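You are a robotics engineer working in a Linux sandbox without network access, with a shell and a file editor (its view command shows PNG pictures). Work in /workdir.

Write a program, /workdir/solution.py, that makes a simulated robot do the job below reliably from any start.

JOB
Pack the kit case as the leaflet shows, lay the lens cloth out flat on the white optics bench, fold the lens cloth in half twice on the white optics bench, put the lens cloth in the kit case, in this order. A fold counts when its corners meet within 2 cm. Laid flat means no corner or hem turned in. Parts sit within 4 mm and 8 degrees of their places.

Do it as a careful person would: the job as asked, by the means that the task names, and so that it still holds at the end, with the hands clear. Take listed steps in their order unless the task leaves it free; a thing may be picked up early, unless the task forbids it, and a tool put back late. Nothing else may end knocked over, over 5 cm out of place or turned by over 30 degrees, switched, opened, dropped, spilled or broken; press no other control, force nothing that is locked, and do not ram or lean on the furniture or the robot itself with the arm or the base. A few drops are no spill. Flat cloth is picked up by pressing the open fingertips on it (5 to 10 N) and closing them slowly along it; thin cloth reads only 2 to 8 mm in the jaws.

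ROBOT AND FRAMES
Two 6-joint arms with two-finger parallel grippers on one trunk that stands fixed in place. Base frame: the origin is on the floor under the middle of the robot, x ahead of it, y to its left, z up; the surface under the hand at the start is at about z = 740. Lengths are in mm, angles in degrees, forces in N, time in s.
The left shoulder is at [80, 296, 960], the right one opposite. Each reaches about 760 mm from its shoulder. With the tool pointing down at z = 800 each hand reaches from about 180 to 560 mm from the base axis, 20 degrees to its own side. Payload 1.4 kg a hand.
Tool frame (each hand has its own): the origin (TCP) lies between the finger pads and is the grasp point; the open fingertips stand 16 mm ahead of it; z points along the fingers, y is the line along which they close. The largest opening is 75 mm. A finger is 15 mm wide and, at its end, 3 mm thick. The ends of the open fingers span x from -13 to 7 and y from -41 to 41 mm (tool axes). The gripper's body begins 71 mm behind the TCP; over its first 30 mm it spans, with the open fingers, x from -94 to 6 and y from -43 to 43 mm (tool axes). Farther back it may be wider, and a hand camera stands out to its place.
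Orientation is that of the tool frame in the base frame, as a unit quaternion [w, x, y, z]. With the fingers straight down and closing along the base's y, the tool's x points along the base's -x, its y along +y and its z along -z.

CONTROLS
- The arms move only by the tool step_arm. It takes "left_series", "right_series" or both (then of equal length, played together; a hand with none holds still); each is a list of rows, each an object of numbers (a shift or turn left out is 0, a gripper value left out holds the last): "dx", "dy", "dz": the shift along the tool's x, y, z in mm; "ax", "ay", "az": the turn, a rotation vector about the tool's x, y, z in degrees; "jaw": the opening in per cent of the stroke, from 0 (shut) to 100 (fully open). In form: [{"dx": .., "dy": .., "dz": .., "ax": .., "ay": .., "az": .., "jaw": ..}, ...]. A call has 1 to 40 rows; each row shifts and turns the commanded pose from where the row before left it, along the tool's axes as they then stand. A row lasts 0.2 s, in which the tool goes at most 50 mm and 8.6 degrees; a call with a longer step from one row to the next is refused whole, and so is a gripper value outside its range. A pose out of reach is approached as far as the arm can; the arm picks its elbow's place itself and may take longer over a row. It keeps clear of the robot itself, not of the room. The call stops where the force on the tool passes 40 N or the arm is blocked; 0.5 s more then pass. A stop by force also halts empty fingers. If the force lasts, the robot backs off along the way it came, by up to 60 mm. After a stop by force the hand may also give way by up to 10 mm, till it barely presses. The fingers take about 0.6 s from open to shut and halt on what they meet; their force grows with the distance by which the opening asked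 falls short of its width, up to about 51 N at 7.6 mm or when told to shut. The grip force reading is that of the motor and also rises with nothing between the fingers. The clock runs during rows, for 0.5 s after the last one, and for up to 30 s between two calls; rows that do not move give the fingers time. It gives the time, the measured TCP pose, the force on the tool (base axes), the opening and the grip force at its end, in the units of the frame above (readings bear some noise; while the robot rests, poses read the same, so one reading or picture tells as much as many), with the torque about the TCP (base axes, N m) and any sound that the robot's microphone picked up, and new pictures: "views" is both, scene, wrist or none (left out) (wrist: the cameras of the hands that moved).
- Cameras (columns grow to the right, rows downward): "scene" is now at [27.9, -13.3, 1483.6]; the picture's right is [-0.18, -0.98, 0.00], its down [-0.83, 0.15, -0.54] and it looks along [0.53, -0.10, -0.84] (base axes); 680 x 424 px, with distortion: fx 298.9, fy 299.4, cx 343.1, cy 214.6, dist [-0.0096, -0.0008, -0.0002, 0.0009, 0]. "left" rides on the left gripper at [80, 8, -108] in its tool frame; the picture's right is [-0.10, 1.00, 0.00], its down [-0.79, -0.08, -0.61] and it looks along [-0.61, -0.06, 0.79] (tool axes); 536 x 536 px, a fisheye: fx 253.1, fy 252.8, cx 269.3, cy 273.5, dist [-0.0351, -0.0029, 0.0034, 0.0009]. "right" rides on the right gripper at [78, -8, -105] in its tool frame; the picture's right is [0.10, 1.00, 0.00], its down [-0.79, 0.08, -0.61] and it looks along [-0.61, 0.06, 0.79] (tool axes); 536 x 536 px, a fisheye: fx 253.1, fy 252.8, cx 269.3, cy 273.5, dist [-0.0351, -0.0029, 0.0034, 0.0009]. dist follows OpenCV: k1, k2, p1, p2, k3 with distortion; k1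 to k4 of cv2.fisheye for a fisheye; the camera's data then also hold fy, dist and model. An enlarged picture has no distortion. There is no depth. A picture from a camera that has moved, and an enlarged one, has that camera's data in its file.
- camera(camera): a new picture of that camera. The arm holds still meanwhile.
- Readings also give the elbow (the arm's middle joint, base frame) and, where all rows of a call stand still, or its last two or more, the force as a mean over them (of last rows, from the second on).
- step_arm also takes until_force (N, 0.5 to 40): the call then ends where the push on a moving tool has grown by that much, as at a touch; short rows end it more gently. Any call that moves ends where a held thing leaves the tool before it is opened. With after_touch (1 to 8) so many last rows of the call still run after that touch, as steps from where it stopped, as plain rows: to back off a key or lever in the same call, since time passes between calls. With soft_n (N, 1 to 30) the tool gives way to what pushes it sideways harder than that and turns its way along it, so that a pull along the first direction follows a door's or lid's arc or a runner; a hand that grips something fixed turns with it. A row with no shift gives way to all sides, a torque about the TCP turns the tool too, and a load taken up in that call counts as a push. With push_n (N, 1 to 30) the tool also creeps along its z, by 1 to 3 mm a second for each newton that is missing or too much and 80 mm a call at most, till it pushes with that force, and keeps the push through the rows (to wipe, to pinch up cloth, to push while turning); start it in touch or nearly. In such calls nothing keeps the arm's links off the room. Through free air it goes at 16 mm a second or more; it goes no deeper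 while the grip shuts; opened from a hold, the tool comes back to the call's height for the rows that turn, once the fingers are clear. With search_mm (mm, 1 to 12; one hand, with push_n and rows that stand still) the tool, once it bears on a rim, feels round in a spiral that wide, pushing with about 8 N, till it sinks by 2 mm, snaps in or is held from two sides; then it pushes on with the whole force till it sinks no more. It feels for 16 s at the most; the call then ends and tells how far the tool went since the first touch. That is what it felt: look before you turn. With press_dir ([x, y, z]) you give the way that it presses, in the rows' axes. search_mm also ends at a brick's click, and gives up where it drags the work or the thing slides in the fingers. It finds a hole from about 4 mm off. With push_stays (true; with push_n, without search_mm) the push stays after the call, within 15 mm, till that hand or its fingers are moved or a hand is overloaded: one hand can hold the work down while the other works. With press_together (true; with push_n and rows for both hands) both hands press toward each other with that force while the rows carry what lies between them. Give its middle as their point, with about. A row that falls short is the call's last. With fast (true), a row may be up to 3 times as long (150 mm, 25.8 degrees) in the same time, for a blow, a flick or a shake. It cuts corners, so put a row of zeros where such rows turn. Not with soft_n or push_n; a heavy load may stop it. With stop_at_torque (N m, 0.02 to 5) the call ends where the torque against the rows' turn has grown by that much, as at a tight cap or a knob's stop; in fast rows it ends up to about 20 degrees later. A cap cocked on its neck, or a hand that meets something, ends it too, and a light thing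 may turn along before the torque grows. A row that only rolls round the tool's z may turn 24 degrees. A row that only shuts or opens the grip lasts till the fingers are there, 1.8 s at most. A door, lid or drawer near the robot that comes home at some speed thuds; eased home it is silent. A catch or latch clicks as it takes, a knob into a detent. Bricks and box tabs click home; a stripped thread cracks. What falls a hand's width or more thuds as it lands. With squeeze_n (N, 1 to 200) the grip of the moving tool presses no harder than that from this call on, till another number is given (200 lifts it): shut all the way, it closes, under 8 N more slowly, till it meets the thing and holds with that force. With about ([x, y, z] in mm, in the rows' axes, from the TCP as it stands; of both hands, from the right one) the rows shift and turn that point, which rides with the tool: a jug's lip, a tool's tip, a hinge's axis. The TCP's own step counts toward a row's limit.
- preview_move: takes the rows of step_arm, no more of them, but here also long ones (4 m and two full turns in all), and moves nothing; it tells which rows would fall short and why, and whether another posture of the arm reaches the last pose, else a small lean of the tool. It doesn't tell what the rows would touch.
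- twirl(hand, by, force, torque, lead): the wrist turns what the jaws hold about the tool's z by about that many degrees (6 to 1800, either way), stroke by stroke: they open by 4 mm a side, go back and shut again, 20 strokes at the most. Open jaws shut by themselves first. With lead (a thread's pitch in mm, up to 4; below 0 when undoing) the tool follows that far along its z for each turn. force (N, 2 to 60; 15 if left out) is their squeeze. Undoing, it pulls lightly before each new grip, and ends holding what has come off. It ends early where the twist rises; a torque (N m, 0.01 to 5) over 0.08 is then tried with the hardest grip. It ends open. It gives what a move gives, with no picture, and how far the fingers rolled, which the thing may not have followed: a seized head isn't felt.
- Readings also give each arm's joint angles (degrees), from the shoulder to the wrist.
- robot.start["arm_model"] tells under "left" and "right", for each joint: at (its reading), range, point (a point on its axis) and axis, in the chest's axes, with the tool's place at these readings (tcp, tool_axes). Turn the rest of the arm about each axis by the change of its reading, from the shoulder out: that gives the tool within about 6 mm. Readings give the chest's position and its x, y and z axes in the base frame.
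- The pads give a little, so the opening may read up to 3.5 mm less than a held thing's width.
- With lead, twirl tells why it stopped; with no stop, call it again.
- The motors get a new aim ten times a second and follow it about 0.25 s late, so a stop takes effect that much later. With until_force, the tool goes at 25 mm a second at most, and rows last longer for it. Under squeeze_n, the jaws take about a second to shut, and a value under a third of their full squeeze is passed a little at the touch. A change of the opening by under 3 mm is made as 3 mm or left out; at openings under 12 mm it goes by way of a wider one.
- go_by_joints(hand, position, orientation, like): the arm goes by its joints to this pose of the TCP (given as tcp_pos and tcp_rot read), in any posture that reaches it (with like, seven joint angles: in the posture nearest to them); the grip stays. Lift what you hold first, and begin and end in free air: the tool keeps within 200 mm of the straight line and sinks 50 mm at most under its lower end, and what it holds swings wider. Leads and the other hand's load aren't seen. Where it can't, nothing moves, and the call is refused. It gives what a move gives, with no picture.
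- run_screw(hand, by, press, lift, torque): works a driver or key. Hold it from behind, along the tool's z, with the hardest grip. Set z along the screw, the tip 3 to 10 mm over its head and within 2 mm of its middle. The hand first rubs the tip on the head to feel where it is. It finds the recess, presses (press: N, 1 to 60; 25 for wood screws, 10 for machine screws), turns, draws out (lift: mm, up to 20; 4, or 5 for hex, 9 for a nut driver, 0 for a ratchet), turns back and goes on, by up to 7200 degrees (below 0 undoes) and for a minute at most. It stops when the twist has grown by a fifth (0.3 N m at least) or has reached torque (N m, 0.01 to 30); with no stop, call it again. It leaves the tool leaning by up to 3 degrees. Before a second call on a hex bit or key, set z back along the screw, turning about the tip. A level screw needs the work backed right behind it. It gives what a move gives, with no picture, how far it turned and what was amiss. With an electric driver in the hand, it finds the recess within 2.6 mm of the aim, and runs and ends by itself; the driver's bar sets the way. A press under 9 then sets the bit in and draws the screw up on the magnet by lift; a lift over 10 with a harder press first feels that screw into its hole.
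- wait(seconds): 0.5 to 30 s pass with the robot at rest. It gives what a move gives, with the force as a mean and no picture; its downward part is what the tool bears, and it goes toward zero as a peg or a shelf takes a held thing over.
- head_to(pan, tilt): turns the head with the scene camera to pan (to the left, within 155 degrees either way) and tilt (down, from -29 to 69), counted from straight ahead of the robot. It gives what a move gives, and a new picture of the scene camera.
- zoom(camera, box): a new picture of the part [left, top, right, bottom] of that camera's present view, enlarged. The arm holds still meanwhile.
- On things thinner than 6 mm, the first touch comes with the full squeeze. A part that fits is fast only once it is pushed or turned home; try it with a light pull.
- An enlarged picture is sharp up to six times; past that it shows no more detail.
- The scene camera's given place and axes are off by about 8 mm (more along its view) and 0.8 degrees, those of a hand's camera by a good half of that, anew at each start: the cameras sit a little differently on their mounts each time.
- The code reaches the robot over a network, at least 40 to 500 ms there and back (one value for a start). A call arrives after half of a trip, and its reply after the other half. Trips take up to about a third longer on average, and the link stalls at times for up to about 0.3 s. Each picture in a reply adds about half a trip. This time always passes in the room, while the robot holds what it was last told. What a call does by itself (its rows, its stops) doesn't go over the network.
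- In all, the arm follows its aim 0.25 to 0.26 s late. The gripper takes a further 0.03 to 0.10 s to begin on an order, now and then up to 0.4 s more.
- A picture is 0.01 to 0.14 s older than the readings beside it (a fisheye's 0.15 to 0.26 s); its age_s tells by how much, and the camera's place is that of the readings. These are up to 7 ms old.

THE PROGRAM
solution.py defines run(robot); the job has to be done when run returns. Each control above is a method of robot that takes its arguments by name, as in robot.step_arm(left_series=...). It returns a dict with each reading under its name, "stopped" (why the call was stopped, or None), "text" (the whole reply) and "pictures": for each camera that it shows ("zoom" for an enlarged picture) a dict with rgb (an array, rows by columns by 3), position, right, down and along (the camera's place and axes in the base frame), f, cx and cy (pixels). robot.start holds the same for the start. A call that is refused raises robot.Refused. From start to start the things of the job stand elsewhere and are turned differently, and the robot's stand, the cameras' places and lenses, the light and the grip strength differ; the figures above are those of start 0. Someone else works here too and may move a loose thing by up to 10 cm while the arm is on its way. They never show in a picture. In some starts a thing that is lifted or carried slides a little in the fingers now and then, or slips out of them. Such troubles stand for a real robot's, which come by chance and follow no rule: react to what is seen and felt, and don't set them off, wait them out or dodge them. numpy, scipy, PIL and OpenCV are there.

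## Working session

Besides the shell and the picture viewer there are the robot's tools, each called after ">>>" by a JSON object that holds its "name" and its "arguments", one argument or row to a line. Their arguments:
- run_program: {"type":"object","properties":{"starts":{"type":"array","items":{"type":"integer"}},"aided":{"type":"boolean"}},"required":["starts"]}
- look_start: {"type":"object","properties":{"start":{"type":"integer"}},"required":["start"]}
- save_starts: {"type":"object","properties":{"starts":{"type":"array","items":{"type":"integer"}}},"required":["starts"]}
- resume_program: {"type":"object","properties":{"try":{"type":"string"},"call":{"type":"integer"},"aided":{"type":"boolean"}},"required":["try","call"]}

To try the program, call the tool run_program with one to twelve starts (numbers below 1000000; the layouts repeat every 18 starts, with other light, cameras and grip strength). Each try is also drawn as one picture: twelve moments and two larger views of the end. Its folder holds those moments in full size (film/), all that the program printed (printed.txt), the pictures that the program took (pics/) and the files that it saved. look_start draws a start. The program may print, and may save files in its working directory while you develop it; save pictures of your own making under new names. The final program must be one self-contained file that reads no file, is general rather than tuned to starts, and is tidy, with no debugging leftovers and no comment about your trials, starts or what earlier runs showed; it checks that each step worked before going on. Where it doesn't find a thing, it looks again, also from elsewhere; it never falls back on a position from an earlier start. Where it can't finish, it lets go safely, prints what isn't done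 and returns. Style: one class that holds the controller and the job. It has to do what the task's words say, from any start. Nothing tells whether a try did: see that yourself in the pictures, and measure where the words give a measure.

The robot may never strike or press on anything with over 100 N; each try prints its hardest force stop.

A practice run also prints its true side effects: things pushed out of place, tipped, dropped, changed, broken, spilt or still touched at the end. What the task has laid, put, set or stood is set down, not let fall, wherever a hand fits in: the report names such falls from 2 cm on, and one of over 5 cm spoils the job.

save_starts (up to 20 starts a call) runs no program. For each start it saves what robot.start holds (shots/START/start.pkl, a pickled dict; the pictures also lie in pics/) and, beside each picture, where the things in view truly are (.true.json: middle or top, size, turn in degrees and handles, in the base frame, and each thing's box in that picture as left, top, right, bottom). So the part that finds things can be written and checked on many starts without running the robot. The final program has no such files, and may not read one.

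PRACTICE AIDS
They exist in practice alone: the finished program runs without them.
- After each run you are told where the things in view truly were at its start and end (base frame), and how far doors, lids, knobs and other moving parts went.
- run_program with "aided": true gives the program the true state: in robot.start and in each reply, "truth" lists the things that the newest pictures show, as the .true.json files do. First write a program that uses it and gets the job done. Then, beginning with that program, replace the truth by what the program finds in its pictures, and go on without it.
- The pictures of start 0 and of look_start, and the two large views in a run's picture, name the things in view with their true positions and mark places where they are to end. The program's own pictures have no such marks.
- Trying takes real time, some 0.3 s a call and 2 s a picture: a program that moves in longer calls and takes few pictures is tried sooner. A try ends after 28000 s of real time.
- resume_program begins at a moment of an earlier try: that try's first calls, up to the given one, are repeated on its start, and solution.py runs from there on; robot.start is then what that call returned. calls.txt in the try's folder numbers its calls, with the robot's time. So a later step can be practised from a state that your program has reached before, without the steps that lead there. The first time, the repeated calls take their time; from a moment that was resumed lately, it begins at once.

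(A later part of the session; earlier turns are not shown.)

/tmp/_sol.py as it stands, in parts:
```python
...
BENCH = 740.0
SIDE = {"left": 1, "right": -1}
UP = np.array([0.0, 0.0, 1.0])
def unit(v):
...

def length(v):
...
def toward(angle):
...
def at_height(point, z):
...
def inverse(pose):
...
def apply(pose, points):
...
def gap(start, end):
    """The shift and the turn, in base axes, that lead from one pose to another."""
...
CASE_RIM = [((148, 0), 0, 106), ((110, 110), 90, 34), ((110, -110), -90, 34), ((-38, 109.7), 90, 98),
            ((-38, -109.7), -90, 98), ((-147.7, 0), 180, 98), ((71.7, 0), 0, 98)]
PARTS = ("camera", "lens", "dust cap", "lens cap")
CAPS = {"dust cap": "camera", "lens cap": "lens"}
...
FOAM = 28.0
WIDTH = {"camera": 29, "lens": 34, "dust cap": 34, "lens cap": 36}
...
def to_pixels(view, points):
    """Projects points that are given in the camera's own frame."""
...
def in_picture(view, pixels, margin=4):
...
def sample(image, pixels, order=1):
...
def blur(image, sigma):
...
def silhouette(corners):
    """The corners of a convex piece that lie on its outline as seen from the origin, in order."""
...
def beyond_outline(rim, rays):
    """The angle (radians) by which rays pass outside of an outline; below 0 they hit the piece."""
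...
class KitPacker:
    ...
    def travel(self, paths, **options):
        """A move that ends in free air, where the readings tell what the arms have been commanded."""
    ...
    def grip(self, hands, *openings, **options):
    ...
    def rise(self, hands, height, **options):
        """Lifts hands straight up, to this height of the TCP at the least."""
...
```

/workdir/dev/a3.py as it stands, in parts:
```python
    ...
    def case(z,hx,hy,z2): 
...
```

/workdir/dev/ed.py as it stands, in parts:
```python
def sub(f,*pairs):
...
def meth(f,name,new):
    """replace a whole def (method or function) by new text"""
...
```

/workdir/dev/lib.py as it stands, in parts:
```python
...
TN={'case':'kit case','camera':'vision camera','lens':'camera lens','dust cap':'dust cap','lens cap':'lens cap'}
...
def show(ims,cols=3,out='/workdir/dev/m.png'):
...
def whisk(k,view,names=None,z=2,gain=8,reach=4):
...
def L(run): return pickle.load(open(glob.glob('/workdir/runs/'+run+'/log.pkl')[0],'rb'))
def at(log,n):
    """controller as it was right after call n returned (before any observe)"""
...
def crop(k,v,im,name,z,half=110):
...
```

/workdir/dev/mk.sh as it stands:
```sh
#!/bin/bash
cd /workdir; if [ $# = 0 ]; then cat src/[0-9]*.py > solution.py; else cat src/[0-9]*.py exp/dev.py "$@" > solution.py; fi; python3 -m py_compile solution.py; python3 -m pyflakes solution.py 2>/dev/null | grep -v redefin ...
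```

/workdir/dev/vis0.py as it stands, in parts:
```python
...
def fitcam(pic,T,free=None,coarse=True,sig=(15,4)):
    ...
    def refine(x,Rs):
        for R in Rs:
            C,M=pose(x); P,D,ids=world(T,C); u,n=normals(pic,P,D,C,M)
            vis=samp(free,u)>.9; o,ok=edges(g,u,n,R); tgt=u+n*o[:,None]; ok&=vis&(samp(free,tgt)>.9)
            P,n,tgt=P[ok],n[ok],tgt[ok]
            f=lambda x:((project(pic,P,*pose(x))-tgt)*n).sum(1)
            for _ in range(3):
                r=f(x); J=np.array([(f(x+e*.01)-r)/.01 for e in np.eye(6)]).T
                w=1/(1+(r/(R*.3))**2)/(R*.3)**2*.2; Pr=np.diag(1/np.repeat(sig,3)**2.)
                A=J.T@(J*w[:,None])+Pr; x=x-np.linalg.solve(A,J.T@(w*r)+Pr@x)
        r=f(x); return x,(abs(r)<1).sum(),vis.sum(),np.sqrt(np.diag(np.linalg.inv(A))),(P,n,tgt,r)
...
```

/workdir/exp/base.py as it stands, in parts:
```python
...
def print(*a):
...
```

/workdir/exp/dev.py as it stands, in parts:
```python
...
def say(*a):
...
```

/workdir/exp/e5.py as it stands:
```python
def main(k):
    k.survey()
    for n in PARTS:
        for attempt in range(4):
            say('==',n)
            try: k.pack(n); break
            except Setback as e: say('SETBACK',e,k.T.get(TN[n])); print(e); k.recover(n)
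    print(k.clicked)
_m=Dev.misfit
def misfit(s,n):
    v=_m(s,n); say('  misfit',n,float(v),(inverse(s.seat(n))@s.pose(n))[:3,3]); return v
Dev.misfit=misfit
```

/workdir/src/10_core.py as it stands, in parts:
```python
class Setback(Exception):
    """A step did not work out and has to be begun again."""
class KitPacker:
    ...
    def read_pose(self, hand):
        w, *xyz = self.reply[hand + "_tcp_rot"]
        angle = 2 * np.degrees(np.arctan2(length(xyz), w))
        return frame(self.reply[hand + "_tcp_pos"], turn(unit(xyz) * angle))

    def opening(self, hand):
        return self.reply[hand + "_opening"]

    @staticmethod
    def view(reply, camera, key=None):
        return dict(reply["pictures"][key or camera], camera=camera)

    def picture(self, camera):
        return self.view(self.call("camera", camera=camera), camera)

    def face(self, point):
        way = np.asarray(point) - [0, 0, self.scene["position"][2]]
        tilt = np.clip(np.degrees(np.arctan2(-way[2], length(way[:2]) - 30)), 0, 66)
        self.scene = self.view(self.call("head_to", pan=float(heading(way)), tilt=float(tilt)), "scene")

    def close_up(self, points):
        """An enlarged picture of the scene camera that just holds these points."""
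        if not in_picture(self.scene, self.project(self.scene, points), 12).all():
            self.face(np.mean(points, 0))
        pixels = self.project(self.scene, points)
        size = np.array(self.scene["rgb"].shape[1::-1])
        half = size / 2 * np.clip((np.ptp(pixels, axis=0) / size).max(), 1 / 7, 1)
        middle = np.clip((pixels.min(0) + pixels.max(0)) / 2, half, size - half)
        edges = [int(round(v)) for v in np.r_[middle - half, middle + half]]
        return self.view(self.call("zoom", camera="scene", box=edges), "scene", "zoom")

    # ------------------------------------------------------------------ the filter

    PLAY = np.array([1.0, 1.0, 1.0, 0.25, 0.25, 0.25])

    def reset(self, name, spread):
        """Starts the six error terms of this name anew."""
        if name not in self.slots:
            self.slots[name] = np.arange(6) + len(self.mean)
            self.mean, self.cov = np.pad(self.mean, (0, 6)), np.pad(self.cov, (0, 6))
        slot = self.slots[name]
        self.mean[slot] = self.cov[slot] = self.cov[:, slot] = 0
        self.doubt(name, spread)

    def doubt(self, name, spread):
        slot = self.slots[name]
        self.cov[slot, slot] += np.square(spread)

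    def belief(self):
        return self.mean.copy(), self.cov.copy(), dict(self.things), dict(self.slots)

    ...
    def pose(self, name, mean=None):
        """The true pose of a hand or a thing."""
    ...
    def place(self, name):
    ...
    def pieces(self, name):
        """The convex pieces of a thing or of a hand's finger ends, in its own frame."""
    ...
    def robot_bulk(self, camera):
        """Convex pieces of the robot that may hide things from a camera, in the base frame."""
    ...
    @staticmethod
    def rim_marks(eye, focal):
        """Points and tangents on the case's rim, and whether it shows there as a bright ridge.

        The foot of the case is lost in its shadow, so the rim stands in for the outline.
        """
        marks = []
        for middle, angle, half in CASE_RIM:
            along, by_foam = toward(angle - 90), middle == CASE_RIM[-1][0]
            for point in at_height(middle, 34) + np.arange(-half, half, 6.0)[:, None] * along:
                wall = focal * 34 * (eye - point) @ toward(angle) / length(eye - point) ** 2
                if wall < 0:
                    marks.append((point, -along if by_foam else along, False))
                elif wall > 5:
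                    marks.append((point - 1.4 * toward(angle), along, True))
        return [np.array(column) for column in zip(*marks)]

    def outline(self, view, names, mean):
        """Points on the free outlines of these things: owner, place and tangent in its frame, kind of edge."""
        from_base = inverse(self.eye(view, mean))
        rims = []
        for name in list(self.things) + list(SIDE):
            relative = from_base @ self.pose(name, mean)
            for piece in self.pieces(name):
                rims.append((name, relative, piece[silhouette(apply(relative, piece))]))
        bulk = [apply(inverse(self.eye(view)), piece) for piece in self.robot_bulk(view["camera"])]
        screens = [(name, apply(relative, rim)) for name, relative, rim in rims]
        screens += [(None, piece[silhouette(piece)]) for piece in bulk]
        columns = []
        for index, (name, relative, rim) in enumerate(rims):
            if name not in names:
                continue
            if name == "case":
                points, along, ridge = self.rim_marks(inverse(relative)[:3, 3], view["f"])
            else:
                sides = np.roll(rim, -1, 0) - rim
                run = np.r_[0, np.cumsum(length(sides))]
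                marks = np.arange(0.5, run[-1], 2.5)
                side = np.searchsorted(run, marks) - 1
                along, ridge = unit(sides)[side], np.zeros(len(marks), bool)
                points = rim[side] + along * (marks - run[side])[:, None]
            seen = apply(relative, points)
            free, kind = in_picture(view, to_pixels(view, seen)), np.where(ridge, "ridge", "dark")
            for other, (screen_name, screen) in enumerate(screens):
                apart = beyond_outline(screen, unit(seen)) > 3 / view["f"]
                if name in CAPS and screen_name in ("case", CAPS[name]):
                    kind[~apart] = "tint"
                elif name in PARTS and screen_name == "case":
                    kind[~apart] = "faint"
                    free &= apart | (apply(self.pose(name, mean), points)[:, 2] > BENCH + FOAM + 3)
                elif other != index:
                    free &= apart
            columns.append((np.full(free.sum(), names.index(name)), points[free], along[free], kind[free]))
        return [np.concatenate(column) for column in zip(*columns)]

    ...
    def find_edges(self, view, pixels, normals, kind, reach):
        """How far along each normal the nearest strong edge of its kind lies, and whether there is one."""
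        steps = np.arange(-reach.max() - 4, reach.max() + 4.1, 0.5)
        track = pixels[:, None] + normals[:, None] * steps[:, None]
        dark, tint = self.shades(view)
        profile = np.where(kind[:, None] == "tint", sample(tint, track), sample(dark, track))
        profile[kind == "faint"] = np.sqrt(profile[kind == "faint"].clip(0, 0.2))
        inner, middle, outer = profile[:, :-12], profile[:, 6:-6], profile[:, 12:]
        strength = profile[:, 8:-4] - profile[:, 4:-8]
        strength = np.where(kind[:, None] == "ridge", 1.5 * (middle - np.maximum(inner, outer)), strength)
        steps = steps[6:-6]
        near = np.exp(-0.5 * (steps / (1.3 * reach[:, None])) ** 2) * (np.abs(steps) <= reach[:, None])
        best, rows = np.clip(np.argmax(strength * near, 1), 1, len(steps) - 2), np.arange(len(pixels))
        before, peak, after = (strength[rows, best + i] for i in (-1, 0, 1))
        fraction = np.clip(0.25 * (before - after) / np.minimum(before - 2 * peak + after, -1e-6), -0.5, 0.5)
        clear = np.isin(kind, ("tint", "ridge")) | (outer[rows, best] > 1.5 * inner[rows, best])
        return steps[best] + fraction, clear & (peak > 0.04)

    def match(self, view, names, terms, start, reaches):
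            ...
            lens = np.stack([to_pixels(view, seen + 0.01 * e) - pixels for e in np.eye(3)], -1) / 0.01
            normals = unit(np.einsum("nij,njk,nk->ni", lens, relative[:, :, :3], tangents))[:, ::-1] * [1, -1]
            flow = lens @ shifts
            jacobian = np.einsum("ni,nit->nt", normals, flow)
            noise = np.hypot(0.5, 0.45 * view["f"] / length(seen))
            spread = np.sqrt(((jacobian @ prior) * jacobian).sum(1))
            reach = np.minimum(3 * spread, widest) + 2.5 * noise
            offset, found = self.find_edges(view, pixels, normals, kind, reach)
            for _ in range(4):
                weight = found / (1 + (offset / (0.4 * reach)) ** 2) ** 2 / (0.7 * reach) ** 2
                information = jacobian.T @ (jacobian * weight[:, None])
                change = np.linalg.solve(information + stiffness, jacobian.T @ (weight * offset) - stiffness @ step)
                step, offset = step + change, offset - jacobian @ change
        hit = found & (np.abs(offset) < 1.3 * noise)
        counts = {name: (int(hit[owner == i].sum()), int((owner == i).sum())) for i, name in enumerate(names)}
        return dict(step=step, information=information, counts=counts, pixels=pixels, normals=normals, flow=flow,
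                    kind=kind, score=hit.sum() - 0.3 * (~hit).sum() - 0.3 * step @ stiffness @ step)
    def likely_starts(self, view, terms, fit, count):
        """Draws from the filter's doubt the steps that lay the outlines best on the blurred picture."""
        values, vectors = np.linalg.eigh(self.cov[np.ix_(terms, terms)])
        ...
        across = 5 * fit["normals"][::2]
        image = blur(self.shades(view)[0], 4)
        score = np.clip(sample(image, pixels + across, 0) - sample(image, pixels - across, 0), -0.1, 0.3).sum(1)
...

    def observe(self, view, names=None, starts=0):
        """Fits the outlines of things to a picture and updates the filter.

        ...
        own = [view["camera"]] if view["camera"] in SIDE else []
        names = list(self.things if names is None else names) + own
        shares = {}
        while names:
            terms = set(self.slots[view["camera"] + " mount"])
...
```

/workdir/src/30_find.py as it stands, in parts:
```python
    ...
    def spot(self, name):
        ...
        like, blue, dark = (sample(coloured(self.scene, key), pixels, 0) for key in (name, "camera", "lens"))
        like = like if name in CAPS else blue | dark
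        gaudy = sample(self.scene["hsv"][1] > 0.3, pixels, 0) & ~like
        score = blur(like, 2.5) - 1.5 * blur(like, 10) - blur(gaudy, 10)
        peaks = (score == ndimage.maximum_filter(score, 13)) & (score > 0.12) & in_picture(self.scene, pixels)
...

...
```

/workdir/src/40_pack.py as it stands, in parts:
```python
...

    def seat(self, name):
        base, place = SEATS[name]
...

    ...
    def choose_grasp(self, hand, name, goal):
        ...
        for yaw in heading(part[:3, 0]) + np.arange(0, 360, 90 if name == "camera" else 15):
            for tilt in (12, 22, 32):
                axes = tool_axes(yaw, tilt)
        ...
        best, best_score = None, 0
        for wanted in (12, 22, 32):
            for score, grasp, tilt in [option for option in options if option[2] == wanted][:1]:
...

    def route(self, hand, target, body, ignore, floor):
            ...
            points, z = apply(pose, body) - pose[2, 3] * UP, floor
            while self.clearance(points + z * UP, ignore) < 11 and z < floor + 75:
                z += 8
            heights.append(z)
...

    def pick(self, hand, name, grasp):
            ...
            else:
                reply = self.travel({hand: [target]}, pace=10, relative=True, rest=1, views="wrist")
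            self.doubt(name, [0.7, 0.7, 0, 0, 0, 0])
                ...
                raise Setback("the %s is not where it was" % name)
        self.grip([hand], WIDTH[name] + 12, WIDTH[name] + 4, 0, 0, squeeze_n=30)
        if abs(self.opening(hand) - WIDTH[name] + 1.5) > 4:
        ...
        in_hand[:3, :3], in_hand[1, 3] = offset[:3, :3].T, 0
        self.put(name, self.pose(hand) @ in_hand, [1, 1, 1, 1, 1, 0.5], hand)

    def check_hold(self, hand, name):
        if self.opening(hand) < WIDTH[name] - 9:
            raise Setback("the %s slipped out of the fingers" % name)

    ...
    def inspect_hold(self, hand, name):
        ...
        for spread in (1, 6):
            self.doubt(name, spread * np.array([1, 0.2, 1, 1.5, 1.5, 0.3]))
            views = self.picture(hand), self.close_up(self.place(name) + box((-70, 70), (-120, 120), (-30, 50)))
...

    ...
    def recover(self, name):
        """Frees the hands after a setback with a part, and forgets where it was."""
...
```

View /workdir/dev/m.png

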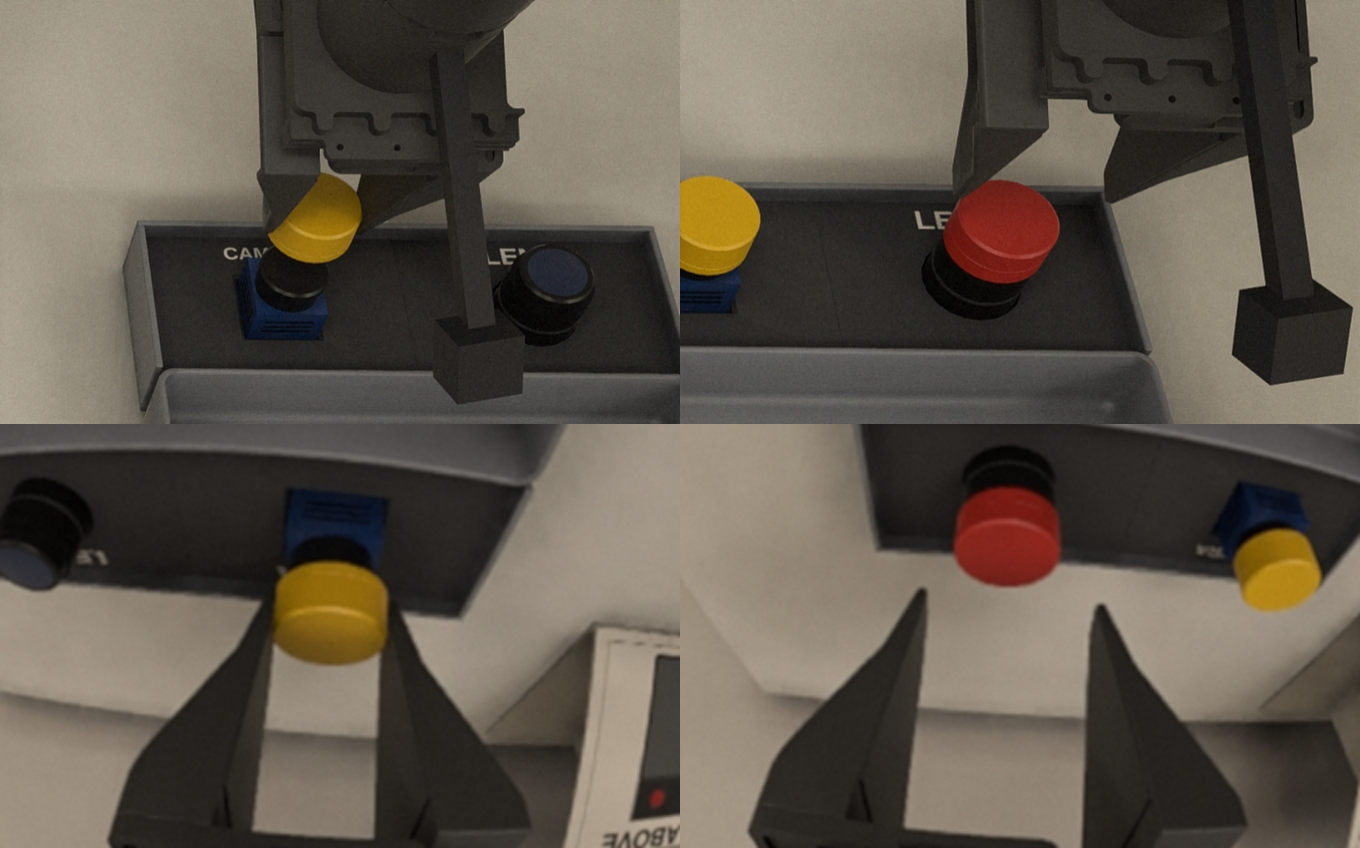

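```bash
cd /workdir/dev; python3 - <<'E'
from lib import *
ims=[]
for run,n,name in (('009_start0',45,'camera'),('009_start0',46,'camera'),('009_start0',101,'lens'),('009_start0',102,'lens'),('009_start0',133,'lens'),('009_start0',134,'lens')):
    k,(v,)=at(L(run),n); z=4 if v['camera']!='scene' else 2
    ims.append(crop(k,v,whisk(k,v,[name],z=z,gain=2,reach=3),name,z,160))
for n in (121,124):
    k,(v,)=at(L('009_start16'),n); ims.append(v['rgb'][110:430,110:430])
show([(255*(i/255.)**.6).astype(np.uint8) for i in ims],4)
E
```

```text
(no output)
```

View /workdir/dev/m.png

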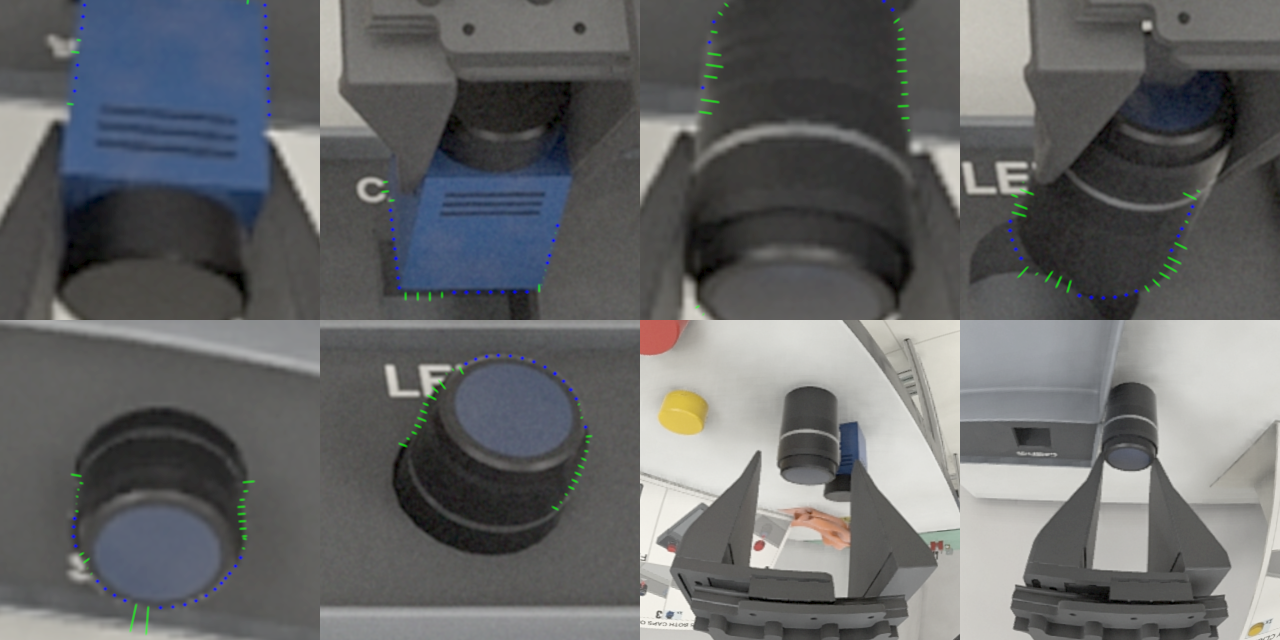

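```bash
cd /workdir/dev; python3 - <<'E'
from ed import *
meth('10_core.py','rim_marks','''
    @staticmethod
    def case_marks(eye, focal):
        """Edges on the case's rim; the foot of the case is lost in its shadow."""
        marks = []
        for middle, angle, half in CASE_RIM:
            along, by_foam = toward(angle - 90), middle == CASE_RIM[-1][0]
            for point in at_height(middle, 34) + np.arange(-half, half, 6.0)[:, None] * along:
                wall = focal * 34 * (eye - point) @ toward(angle) / length(eye - point) ** 2
                if wall < 0:
                    marks.append((point, -along if by_foam else along, "dark"))
                elif wall > 5:
                    marks.append((point - 1.4 * toward(angle), along, "ridge"))
        return marks

    @staticmethod
    def lens_marks(eye):
        """The edge of the lens's glass and its bright ring, which also show against the dark case."""
        marks = []
        for angle in range(0, 360, 10):
            out, along = toward(angle), toward(angle - 90)
            if unit(eye - 50 * UP)[2] > 0.3:
                marks.append((11.5 * out + 50 * UP, along, "blue"))
            if unit(eye - 17 * out - 30 * UP) @ out > 0.2:
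                marks.append((17 * out + 30 * UP, along, "ridge"))
        return marks

    @staticmethod
    def outline_marks(rim):
        sides = np.roll(rim, -1, 0) - rim
        run = np.r_[0, np.cumsum(length(sides))]
        marks = np.arange(0.5, run[-1], 2.5)
        return [(rim[i] + unit(sides[i]) * (mark - run[i]), unit(sides[i]), "dark")
                for mark, i in zip(marks, np.searchsorted(run, marks) - 1)]
''')
meth('10_core.py','outline','''
    def outline(self, view, names, mean):
        """Points on the free edges of these things: owner, place and tangent in its frame, kind of edge."""
        from_base = inverse(self.eye(view, mean))
        rims = []
        for name in list(self.things) + list(SIDE):
            relative = from_base @ self.pose(name, mean)
            for number, piece in enumerate(self.pieces(name)):
                rims.append((name, number, relative, piece[silhouette(apply(relative, piece))]))
        bulk = [apply(inverse(self.eye(view)), piece) for piece in self.robot_bulk(view["camera"])]
        screens = [(name, apply(relative, rim)) for name, _, relative, rim in rims]
        screens += [(None, piece[silhouette(piece)]) for piece in bulk]
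        columns = []
        for index, (name, number, relative, rim) in enumerate(rims):
            if name not in names:
                continue
            eye = inverse(relative)[:3, 3]
            marks = self.case_marks(eye, view["f"]) if name == "case" else self.outline_marks(rim)
            points, along, kind = map(np.array, zip(*marks, *(self.lens_marks(eye) if name == "lens" else ())))
            seen, kind = apply(relative, points), kind.astype("U5")
            free = in_picture(view, to_pixels(view, seen))
            for other, (screen_name, screen) in enumerate(screens):
                apart = beyond_outline(screen, unit(seen)) > 3 / view["f"]
                if name in CAPS and screen_name in ("case", CAPS[name]):
                    kind[~apart] = "warm"
                elif name in PARTS and screen_name == "case":
                    kind[~apart & ((name, number) == ("camera", 0))] = "blue"
                    free &= apart | (kind != "dark") & (apply(self.pose(name, mean), points)[:, 2] > BENCH + FOAM)
                elif other != index:
                    free &= apart
            columns.append((np.full(free.sum(), names.index(name)), points[free], along[free], kind[free]))
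        return [np.concatenate(column) for column in zip(*columns)]
''')
meth('10_core.py','shades','''
    @staticmethod
    def shades(view):
        """For each kind of edge an image that rises outward across it, or peaks on it if it is a ridge."""
        if "shades" not in view:
            light = blur((view["rgb"] / 255.0) ** 2.2, 0.7)
            light /= np.percentile(light[::4, ::4], 90, axis=(0, 1)).astype(np.float32) + 1e-3
            red, _, blue = cv2.split(light)
            view["shades"] = {"dark": light.min(2), "ridge": light.min(2), "warm": blue - red,
                              "blue": 2 * blur(np.sqrt(red + 0.05) - np.sqrt(blue + 0.05), 0.7)}
        return view["shades"]
''')
sub('10_core.py','''        dark, tint = self.shades(view)
        profile = np.where(kind[:, None] == "tint", sample(tint, track), sample(dark, track))
        profile[kind == "faint"] = np.sqrt(profile[kind == "faint"].clip(0, 0.2))
''','''        profile = np.zeros(track.shape[:2])
        for key, image in self.shades(view).items():
            profile[kind == key] = sample(image, track[kind == key])
''','np.isin(kind, ("tint", "ridge"))','(kind != "dark")','self.shades(view)[0]','self.shades(view)["dark"]')
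E
cat > t5.py <<'E'
from lib import *
ims=[]
for run,n,name in (('009_start0',45,'camera'),('009_start0',46,'camera'),('009_start0',101,'lens'),('009_start0',102,'lens'),('009_start0',133,'lens'),('009_start0',134,'lens'),('007_start9',57,'camera'),('007_start9',56,'camera')):
    k,(v,)=at(L(run),n); z=4 if v['camera']!='scene' else 2; a=k.pose(name)
    print({a:round(b,2) for a,b in k.observe(v).items()},np.r_[gap(a,k.pose(name))])
    ims.append(crop(k,v,whisk(k,v,[name],z=z,gain=3,reach=5),name,z,160))
show([(255*(i/255.)**.6).astype(np.uint8) for i in ims],4)
E
python3 t5.py
```

```text
{'case': 0.99, 'lens cap': 0.86, 'camera': 1.0, 'right': 0.93} [ 1.2  0.2 -0.6  0.4 -0.1  0.2]
{'case': 0.97, 'camera': 1.0} [ 0.4 -0.1  0.6  0.4  0.1  0.1]
{'case': 0.87, 'lens': 0.42, 'right': 1.0} [-0.1 -1.4  0.2  0.  -0.1 -0.1]
{'case': 1.0, 'lens': 0.59} [ 0.4 -1.1  0.7  0.7  0.1 -0. ]
{'case': 0.83, 'lens cap': 0.79, 'lens': 0.75, 'right': 1.0} [ 0.1 -0.1  1.   0.2 -1.2 -0. ]
{'case': 1.0, 'lens': 0.62} [ 0.6 -0.3  0.8 -0.6 -1.4 -0. ]
{'case': 0.85, 'camera': 0.94, 'dust cap': 1.0} [-0.2 -0.4  0.1  0.1  0.   0.3]
{'case': 1.0, 'camera': 1.0, 'lens': 0.72, 'dust cap': 1.0, 'lens cap': 0.65, 'right': 0.0} [-0.1 -0.1  0.   0.   0.   0.1]
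```

View /workdir/dev/m.png

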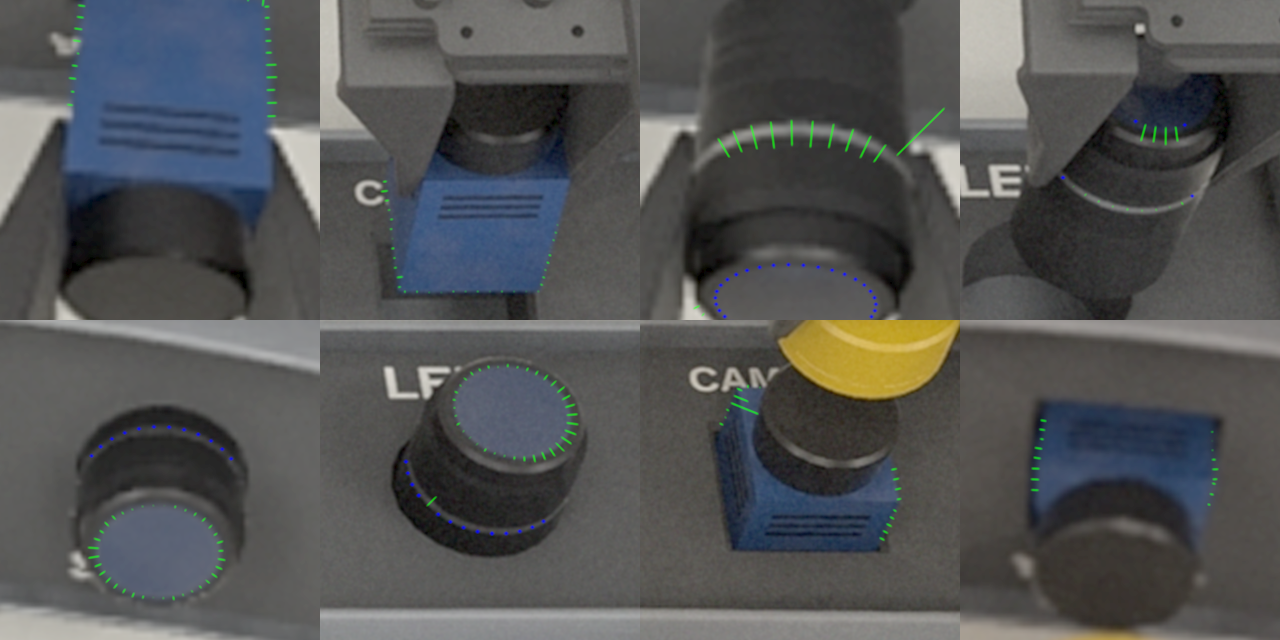

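```bash
cd /workdir/dev; python3 - <<'E'
from ed import *
sub('10_core.py','def lens_marks(eye):','def lens_marks(eye, shaded):','if unit(eye - 50 * UP)[2] > 0.3:','if unit(eye - 50 * UP)[2] > 0.65 and not shaded:',
'11.5 * out + 50','11.7 * out + 50','(17 * out + 30 * UP, along, "ridge")','(17 * out + 29.5 * UP, along, "ridge")',
'''            points, along, kind = map(np.array, zip(*marks, *(self.lens_marks(eye) if name == "lens" else ())))
''','''            if name == "lens":
                marks += self.lens_marks(eye, self.things[name][0] in SIDE)
            points, along, kind = map(np.array, zip(*marks))
''','"ridge": light.min(2), "warm": blue - red,','"ridge": np.sqrt(light.min(2) + 0.01), "warm": blue - red,',
'''        names = list(self.things if names is None else names) + own
''','''        names = list(self.things if names is None else names)
        names += [hand for hand in own if self.reply[hand + "_grip_force"] < 5]
''')
sub('40_pack.py','''< 11 and z < floor + 75:
                z += 8''','''< 20 and z < floor + 75:
                z += 5''',
'''        self.grip([hand], WIDTH[name] + 12,''','''        if self.place(hand)[2] - target[2, 3] > 5:
            raise Setback("the hand did not get down to the " + name)
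        self.grip([hand], WIDTH[name] + 12,''',
'''[1, 1, 1, 1, 1, 0.5], hand)
''','''[1.5, 1, 2, 1.5, 1.5, 0.5], hand)
        reply = self.rise([hand], self.place(hand)[2] + 15, pace=8, rest=1, views="wrist")
        self.observe(self.view(reply, hand), starts=2)
        self.check_hold(hand, name)
''','''        if self.opening(hand) < WIDTH[name] - 9:
            raise Setback("the %s slipped out of the fingers" % name)''','''        if self.opening(hand) < WIDTH[name] - 4.5:
            raise Setback("the %s slipped in the fingers" % name)''',
'for tilt in (12, 22, 32):','for tilt in self.TILTS:','for wanted in (12, 22, 32):','for wanted in self.TILTS:','''    def seat(self''','''    TILTS = (12, 22, 32, 42)

    def seat(self''',
'''            self.doubt(name, spread * np.array([1, 0.2, 1, 1.5, 1.5, 0.3]))''','''            self.doubt(name, spread * np.array([1, 1, 1.5, 1.5, 1.5, 0.3]))''',
'''self.travel({hand: [target]}, pace=10, relative=True, rest=1, views="wrist")''','''self.travel({hand: [target]}, pace=10, relative=lift == 0, rest=1, views="wrist")''')
sub('30_find.py','''        like = like if name in CAPS else blue | dark
        gaudy = sample(self.scene["hsv"][1] > 0.3, pixels, 0) & ~like
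''','''        free = np.all([length((points - self.place(other))[..., :2]) > 28 * (other != name) for other in self.things], 0)
        like = free & (like if name in CAPS else blue | dark)
        gaudy = free & sample(self.scene["hsv"][1] > 0.3, pixels, 0) & ~like
''')
sub('/workdir/exp/e5.py',"say('SETBACK',e,k.T.get(TN[n])); print(e); k.recover(n)","say('SETBACK',e,k.T[TN[n]]['centre'],k.T[TN[n]]['tilt']); k.recover(n)\n        else: return",'range(4)','range(3)')
E
python3 t5.py | cut -c1-130; python3 t1.py 0 9 | grep -E "shares|err" | cut -c1-120;  ./mk.sh exp/e5.py
```

```text
{'case': 0.96, 'lens cap': 0.86, 'camera': 1.0} [ 1.2  0.2 -0.6  0.4 -0.1  0.2]
{'case': 0.97, 'camera': 1.0} [ 0.4 -0.1  0.6  0.4  0.1  0.1]
{'case': 0.87, 'lens': 1.0} [ 0.5 -1.4  0.  -0.2  2.  -0.1]
{'case': 1.0, 'lens': 1.0} [ 0.5 -1.3  0.8  0.8  0.4 -0. ]
{'case': 0.83, 'lens cap': 0.79, 'lens': 0.77, 'right': 1.0} [ 0.2 -0.1  0.6  0.1 -0.7 -0. ]
{'case': 1.0, 'lens': 0.8} [ 0.5 -0.7  0.7 -0.5 -1.3 -0. ]
{'case': 0.85, 'camera': 0.94, 'dust cap': 1.0} [-0.2 -0.4  0.1  0.1  0.   0.3]
{'case': 1.0, 'camera': 1.0, 'lens': 0.64, 'dust cap': 1.0, 'lens cap': 0.65} [-0.1 -0.1  0.   0.   0.   0.1]
  shares [0.79, 0.98, 0.89, 0.92, 0.95, 0.82] [0.48, 0.79, 0.72, 0.64, 0.53, 0.0] time 0.14 1.49 fingers in scene 27 [-0
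  err [[0.1, -0.6], [0.2, 0.1], [-0.8, -0.7], [-0.4, 0.0], [-0.2, -0.5]] yaw 0.10 [ 1.  -4.9  1.1  0.1 -0.3 -0.2]
  shares [0.77, 0.99, 0.84, 0.94, 0.99, 0.71] [0.56, 0.78, 0.73, 0.34, 0.71, 0.09] time 0.14 1.58 fingers in scene 21 [-
  err [[-1.2, -0.4], [-0.3, 0.0], [-1.0, -0.0], [-0.3, -0.3], [-0.3, -0.5]] yaw -0.06 [-5.4 -6.2 10.5 -0.8 -0.2 -0.7]
```

>>> {"name": "run_program", "arguments": {
  "starts": [1,4,10],
  "aided": true
}}

```text
start 1: the program ran to its end; ended at 186 s after 101 calls; force stops 0; side effects: none; picture: runs/010_start1/film.png
truly, at the start (base frame, mm): vision camera middle [482.0, -136.0, 765.0], turned 140.0 degrees; camera lens middle [545.0, -20.0, 765.0], turned -37.0 degrees; dust cap middle [380.0, -102.0, 748.0], turned 70.0 degrees; lens cap middle [686.0, -204.0, 748.0], turned 78.0 degrees; lens cloth middle [482.0, 329.0, 760.0], its own corners [[452.0, 390.0, 741.0], [506.0, 338.0, 747.0], [555.0, 216.0, 741.0], [546.0, 269.0, 744.0]], 21% lying open; white optics bench top [605.0, -30.0, 740.0], turned -90.0 degrees; kit case top [460.0, -355.0, 744.0], turned -90.0 degrees; kit case middle [498.0, -355.0, 757.0], turned -90.0 degrees
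truly, at the end (base frame, mm): vision camera middle [606.0, -302.0, 769.0], turned 91.0 degrees; camera lens middle [606.0, -410.0, 769.0], turned -81.0 degrees; dust cap middle [606.0, -302.0, 798.0], turned 41.0 degrees; lens cap middle [606.0, -410.0, 796.0], turned 64.0 degrees; lens cloth middle [482.0, 329.0, 760.0], its own corners [[452.0, 390.0, 741.0], [506.0, 338.0, 747.0], [555.0, 216.0, 741.0], [546.0, 269.0, 744.0]], 21% lying open; white optics bench top [605.0, -30.0, 740.0], turned -90.0 degrees; kit case top [460.0, -355.0, 744.0], turned -90.0 degrees; kit case middle [498.0, -355.0, 757.0], turned -90.0 degrees
{'lens cap', 'dust cap'}

start 4: the program ran to its end; ended at 206 s after 102 calls; force stops 0; side effects: none; picture: runs/010_start4/film.png
truly, at the start (base frame, mm): vision camera middle [477.0, -101.0, 765.0], turned 147.0 degrees; camera lens middle [536.0, 35.0, 765.0], turned -97.0 degrees; dust cap middle [482.0, 60.0, 748.0], turned -76.0 degrees; lens cap middle [574.0, -24.0, 748.0], turned 88.0 degrees; lens cloth middle [486.0, 295.0, 760.0], its own corners [[434.0, 344.0, 741.0], [494.0, 303.0, 741.0], [594.0, 205.0, 741.0], [458.0, 271.0, 774.0]], 19% lying open; white optics bench top [555.0, 70.0, 740.0], turned -90.0 degrees; kit case top [410.0, -255.0, 744.0], turned -90.0 degrees; kit case middle [448.0, -255.0, 757.0], turned -90.0 degrees
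truly, at the end (base frame, mm): vision camera middle [556.0, -202.0, 769.0], turned 89.0 degrees; camera lens middle [556.0, -308.0, 769.0], turned -127.0 degrees; dust cap middle [556.0, -202.0, 798.0], turned -106.0 degrees; lens cap middle [556.0, -308.0, 797.0], turned 54.0 degrees; lens cloth middle [486.0, 295.0, 760.0], its own corners [[434.0, 344.0, 741.0], [494.0, 303.0, 741.0], [594.0, 205.0, 741.0], [458.0, 271.0, 774.0]], 19% lying open; white optics bench top [555.0, 70.0, 740.0], turned -90.0 degrees; kit case top [410.0, -255.0, 744.0], turned -90.0 degrees; kit case middle [448.0, -255.0, 757.0], turned -90.0 degrees
{'lens cap', 'dust cap'}

start 10: the program ran to its end; ended at 200 s after 103 calls; force stops 0; side effects: none; picture: runs/010_start10/film.png
truly, at the start (base frame, mm): vision camera middle [395.0, 115.0, 765.0], turned 153.0 degrees; camera lens middle [563.0, 64.0, 765.0], turned 145.0 degrees; dust cap middle [386.0, -39.0, 748.0], turned 63.0 degrees; lens cap middle [534.0, 147.0, 748.0], turned 178.0 degrees; lens cloth middle [489.0, 440.0, 756.0], its own corners [[441.0, 500.0, 741.0], [512.0, 438.0, 741.0], [606.0, 343.0, 741.0], [467.0, 455.0, 776.0]], 21% lying open; white optics bench top [555.0, 120.0, 740.0], turned -90.0 degrees; kit case top [410.0, -205.0, 744.0], turned -90.0 degrees; kit case middle [448.0, -205.0, 757.0], turned -90.0 degrees; leaflet middle [735.0, 81.0, 873.0], turned -95.0 degrees
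truly, at the end (base frame, mm): vision camera middle [556.0, -152.0, 769.0], turned 91.0 degrees; camera lens middle [556.0, -259.0, 769.0], turned 114.0 degrees; dust cap middle [556.0, -152.0, 798.0], turned 32.0 degrees; lens cap middle [556.0, -259.0, 796.0], turned 134.0 degrees; lens cloth middle [489.0, 440.0, 756.0], its own corners [[441.0, 500.0, 741.0], [512.0, 438.0, 741.0], [606.0, 343.0, 741.0], [467.0, 455.0, 776.0]], 21% lying open; white optics bench top [555.0, 120.0, 740.0], turned -90.0 degrees; kit case top [410.0, -205.0, 744.0], turned -90.0 degrees; kit case middle [448.0, -205.0, 757.0], turned -90.0 degrees; leaflet middle [735.0, 81.0, 873.0], turned -95.0 degrees
{'lens cap', 'dust cap'}
```

```bash
cd /workdir; for d in runs/010*; do echo $d; grep -E "misfit|SETB|Error|snap|REACH|stopped" $d/out.txt | cut -c1-120; done
```

```text
runs/010_start1
  misfit camera 0.99 [-0.  -0.5  0.4]
  misfit lens 1.33 [ 1.2 -1.2  0.7]
  misfit dust cap 1.16 [0.6 0.1 1. ]
74 t140/173 r [ 607.3 -297.7  822.1] yaw 0 tilt 24 F [-1  1 10] op 0.0    snap
  misfit dust cap 0.46 [0.5 0.1 0.1]
  misfit lens cap 1.34 [0.8 0.2 0.7]
97 t180/232 r [ 608.5 -403.8  819.9] yaw -11 tilt 24 F [-1  0 14] op 0.0    snap
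  misfit lens cap 0.97 [ 0.5  0.3 -0.4]
runs/010_start10
  misfit camera 0.54 [-0.2 -0.2  0.4]
  misfit lens 0.81 [ 1.1 -0.1  0.8]
  misfit dust cap 1.14 [0.  0.3 1.1]
76 t150/167 r [ 561.3 -147.2  821.7] yaw 17 tilt 19 F [ 0  0 11] op 0.0    snap
  misfit dust cap 0.49 [-0.1  0.3  0.4]
  misfit lens cap 1.26 [ 0.5 -0.1  0.9]
99 t195/228 r [ 565.3 -252.9  820.6] yaw 5 tilt 14 F [ 4  0 10] op 0.0    snap
  misfit lens cap 0.54 [-0.  -0.4 -0. ]
runs/010_start4
  misfit camera 1.12 [ 0.1 -0.6  0.2]
  misfit lens 0.84 [ 0.9 -0.4  0.7]
  misfit dust cap 1.40 [0.7 0.4 0.9]
76 t159/176 r [ 564.  -217.   820.8] yaw 9 tilt 14 F [ 1 -1 12] op 0.0    snap
  misfit dust cap 0.64 [0.3 0.3 0.2]
  misfit lens cap 1.42 [0.9 0.4 0.5]
98 t202/243 r [ 564.  -322.   822.7] yaw -3 tilt 14 F [-2  0  3] op 0.0    snap
  misfit lens cap 1.48 [0.8 0.3 0.4]
```

```bash
cd /workdir
ls runs/003_start0/pics/*.png | xargs -n1 basename | tr '\n' ' '; sed -n 1,31p exp/e1.py | cut -c1-170
```

```text
000_left.png 000_right.png 000_scene.png 002_scene.png 003_left.png 013_zoom.png 016_left.png 019_zoom.png 020_left.png 022_left.png 022_scene.png 023_left.png 023_scene.png 024_zoom.png 026_zoom.png 029_scene.png 034_zoom.png def run(robot):
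    b=B(robot)
    try:
        for h in SIDE: print(ik(h,*b.pose(h)),b.r[h+'_joint angles'])
        b.park()
        b.head(20,55)
        h='left'
        b.go(h,[380,300,800],tool(0,0),views='wrist')
        for i in range(2): b.go(h,[380,300,800])
        for i in range(4): b.go(h,[380+i+1,300+i+1,800])
        r=b.go(h,[384,304,730],step=5,until_force=5); print(r['text'][:300])
        b.zoomat(b.pose(h)[0],70)
        b.go(h,b.pose(h)[0])
        b.go(h,[384,304,800])
        b.go(h,[560,308,820],tool(0,20),jaw=60,views='wrist')
        r=b.go(h,[560,308,730],step=5,until_force=6)
        b.zoomat(b.pose(h)[0],70)
        r=b.jaws(h,np.linspace(60,0,8).tolist()+[0,0],push_n=7,views='wrist'); print(r['text'])
        b.cmd[h]=b.pose(h)
        b.go(h,[520,308,900],tool(0,30),step=25,views='both'); b.cl()
        b.go(h,[480,200,1200],tool(-20,80),step=25,views='both'); b.cl()
        b.zoomat([480,200,1000],250); b.cl()
        b.call('wait',seconds=2); print(b.dt)
        b.zoomat([480,200,1000],250); b.cl()
        b.go(h,[450,550,1170],tool(30,70),step=30); 
        b.path([{h:([450,500,1000],tool(20,40))},{h:([420,330,830],tool(0,20))},{h:([400,230,775],tool(0,10))}],step=20,views='scene'); b.cl()
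        b.jaws(h,[60,60])
        b.go(h,[400,230,900])
        b.park([h]); 
        b.zoomat([450,400,740],220); b.cl()
    finally: b.save()
```

```bash
cd /workdir; P=runs/003_start0/pics; python3 dev/mont.py 3 500 $P/019_zoom.png $P/022_scene.png $P/023_scene.png $P/026_zoom.png $P/029_scene.png $P/034_zoom.png
```

```text
(no output)
```

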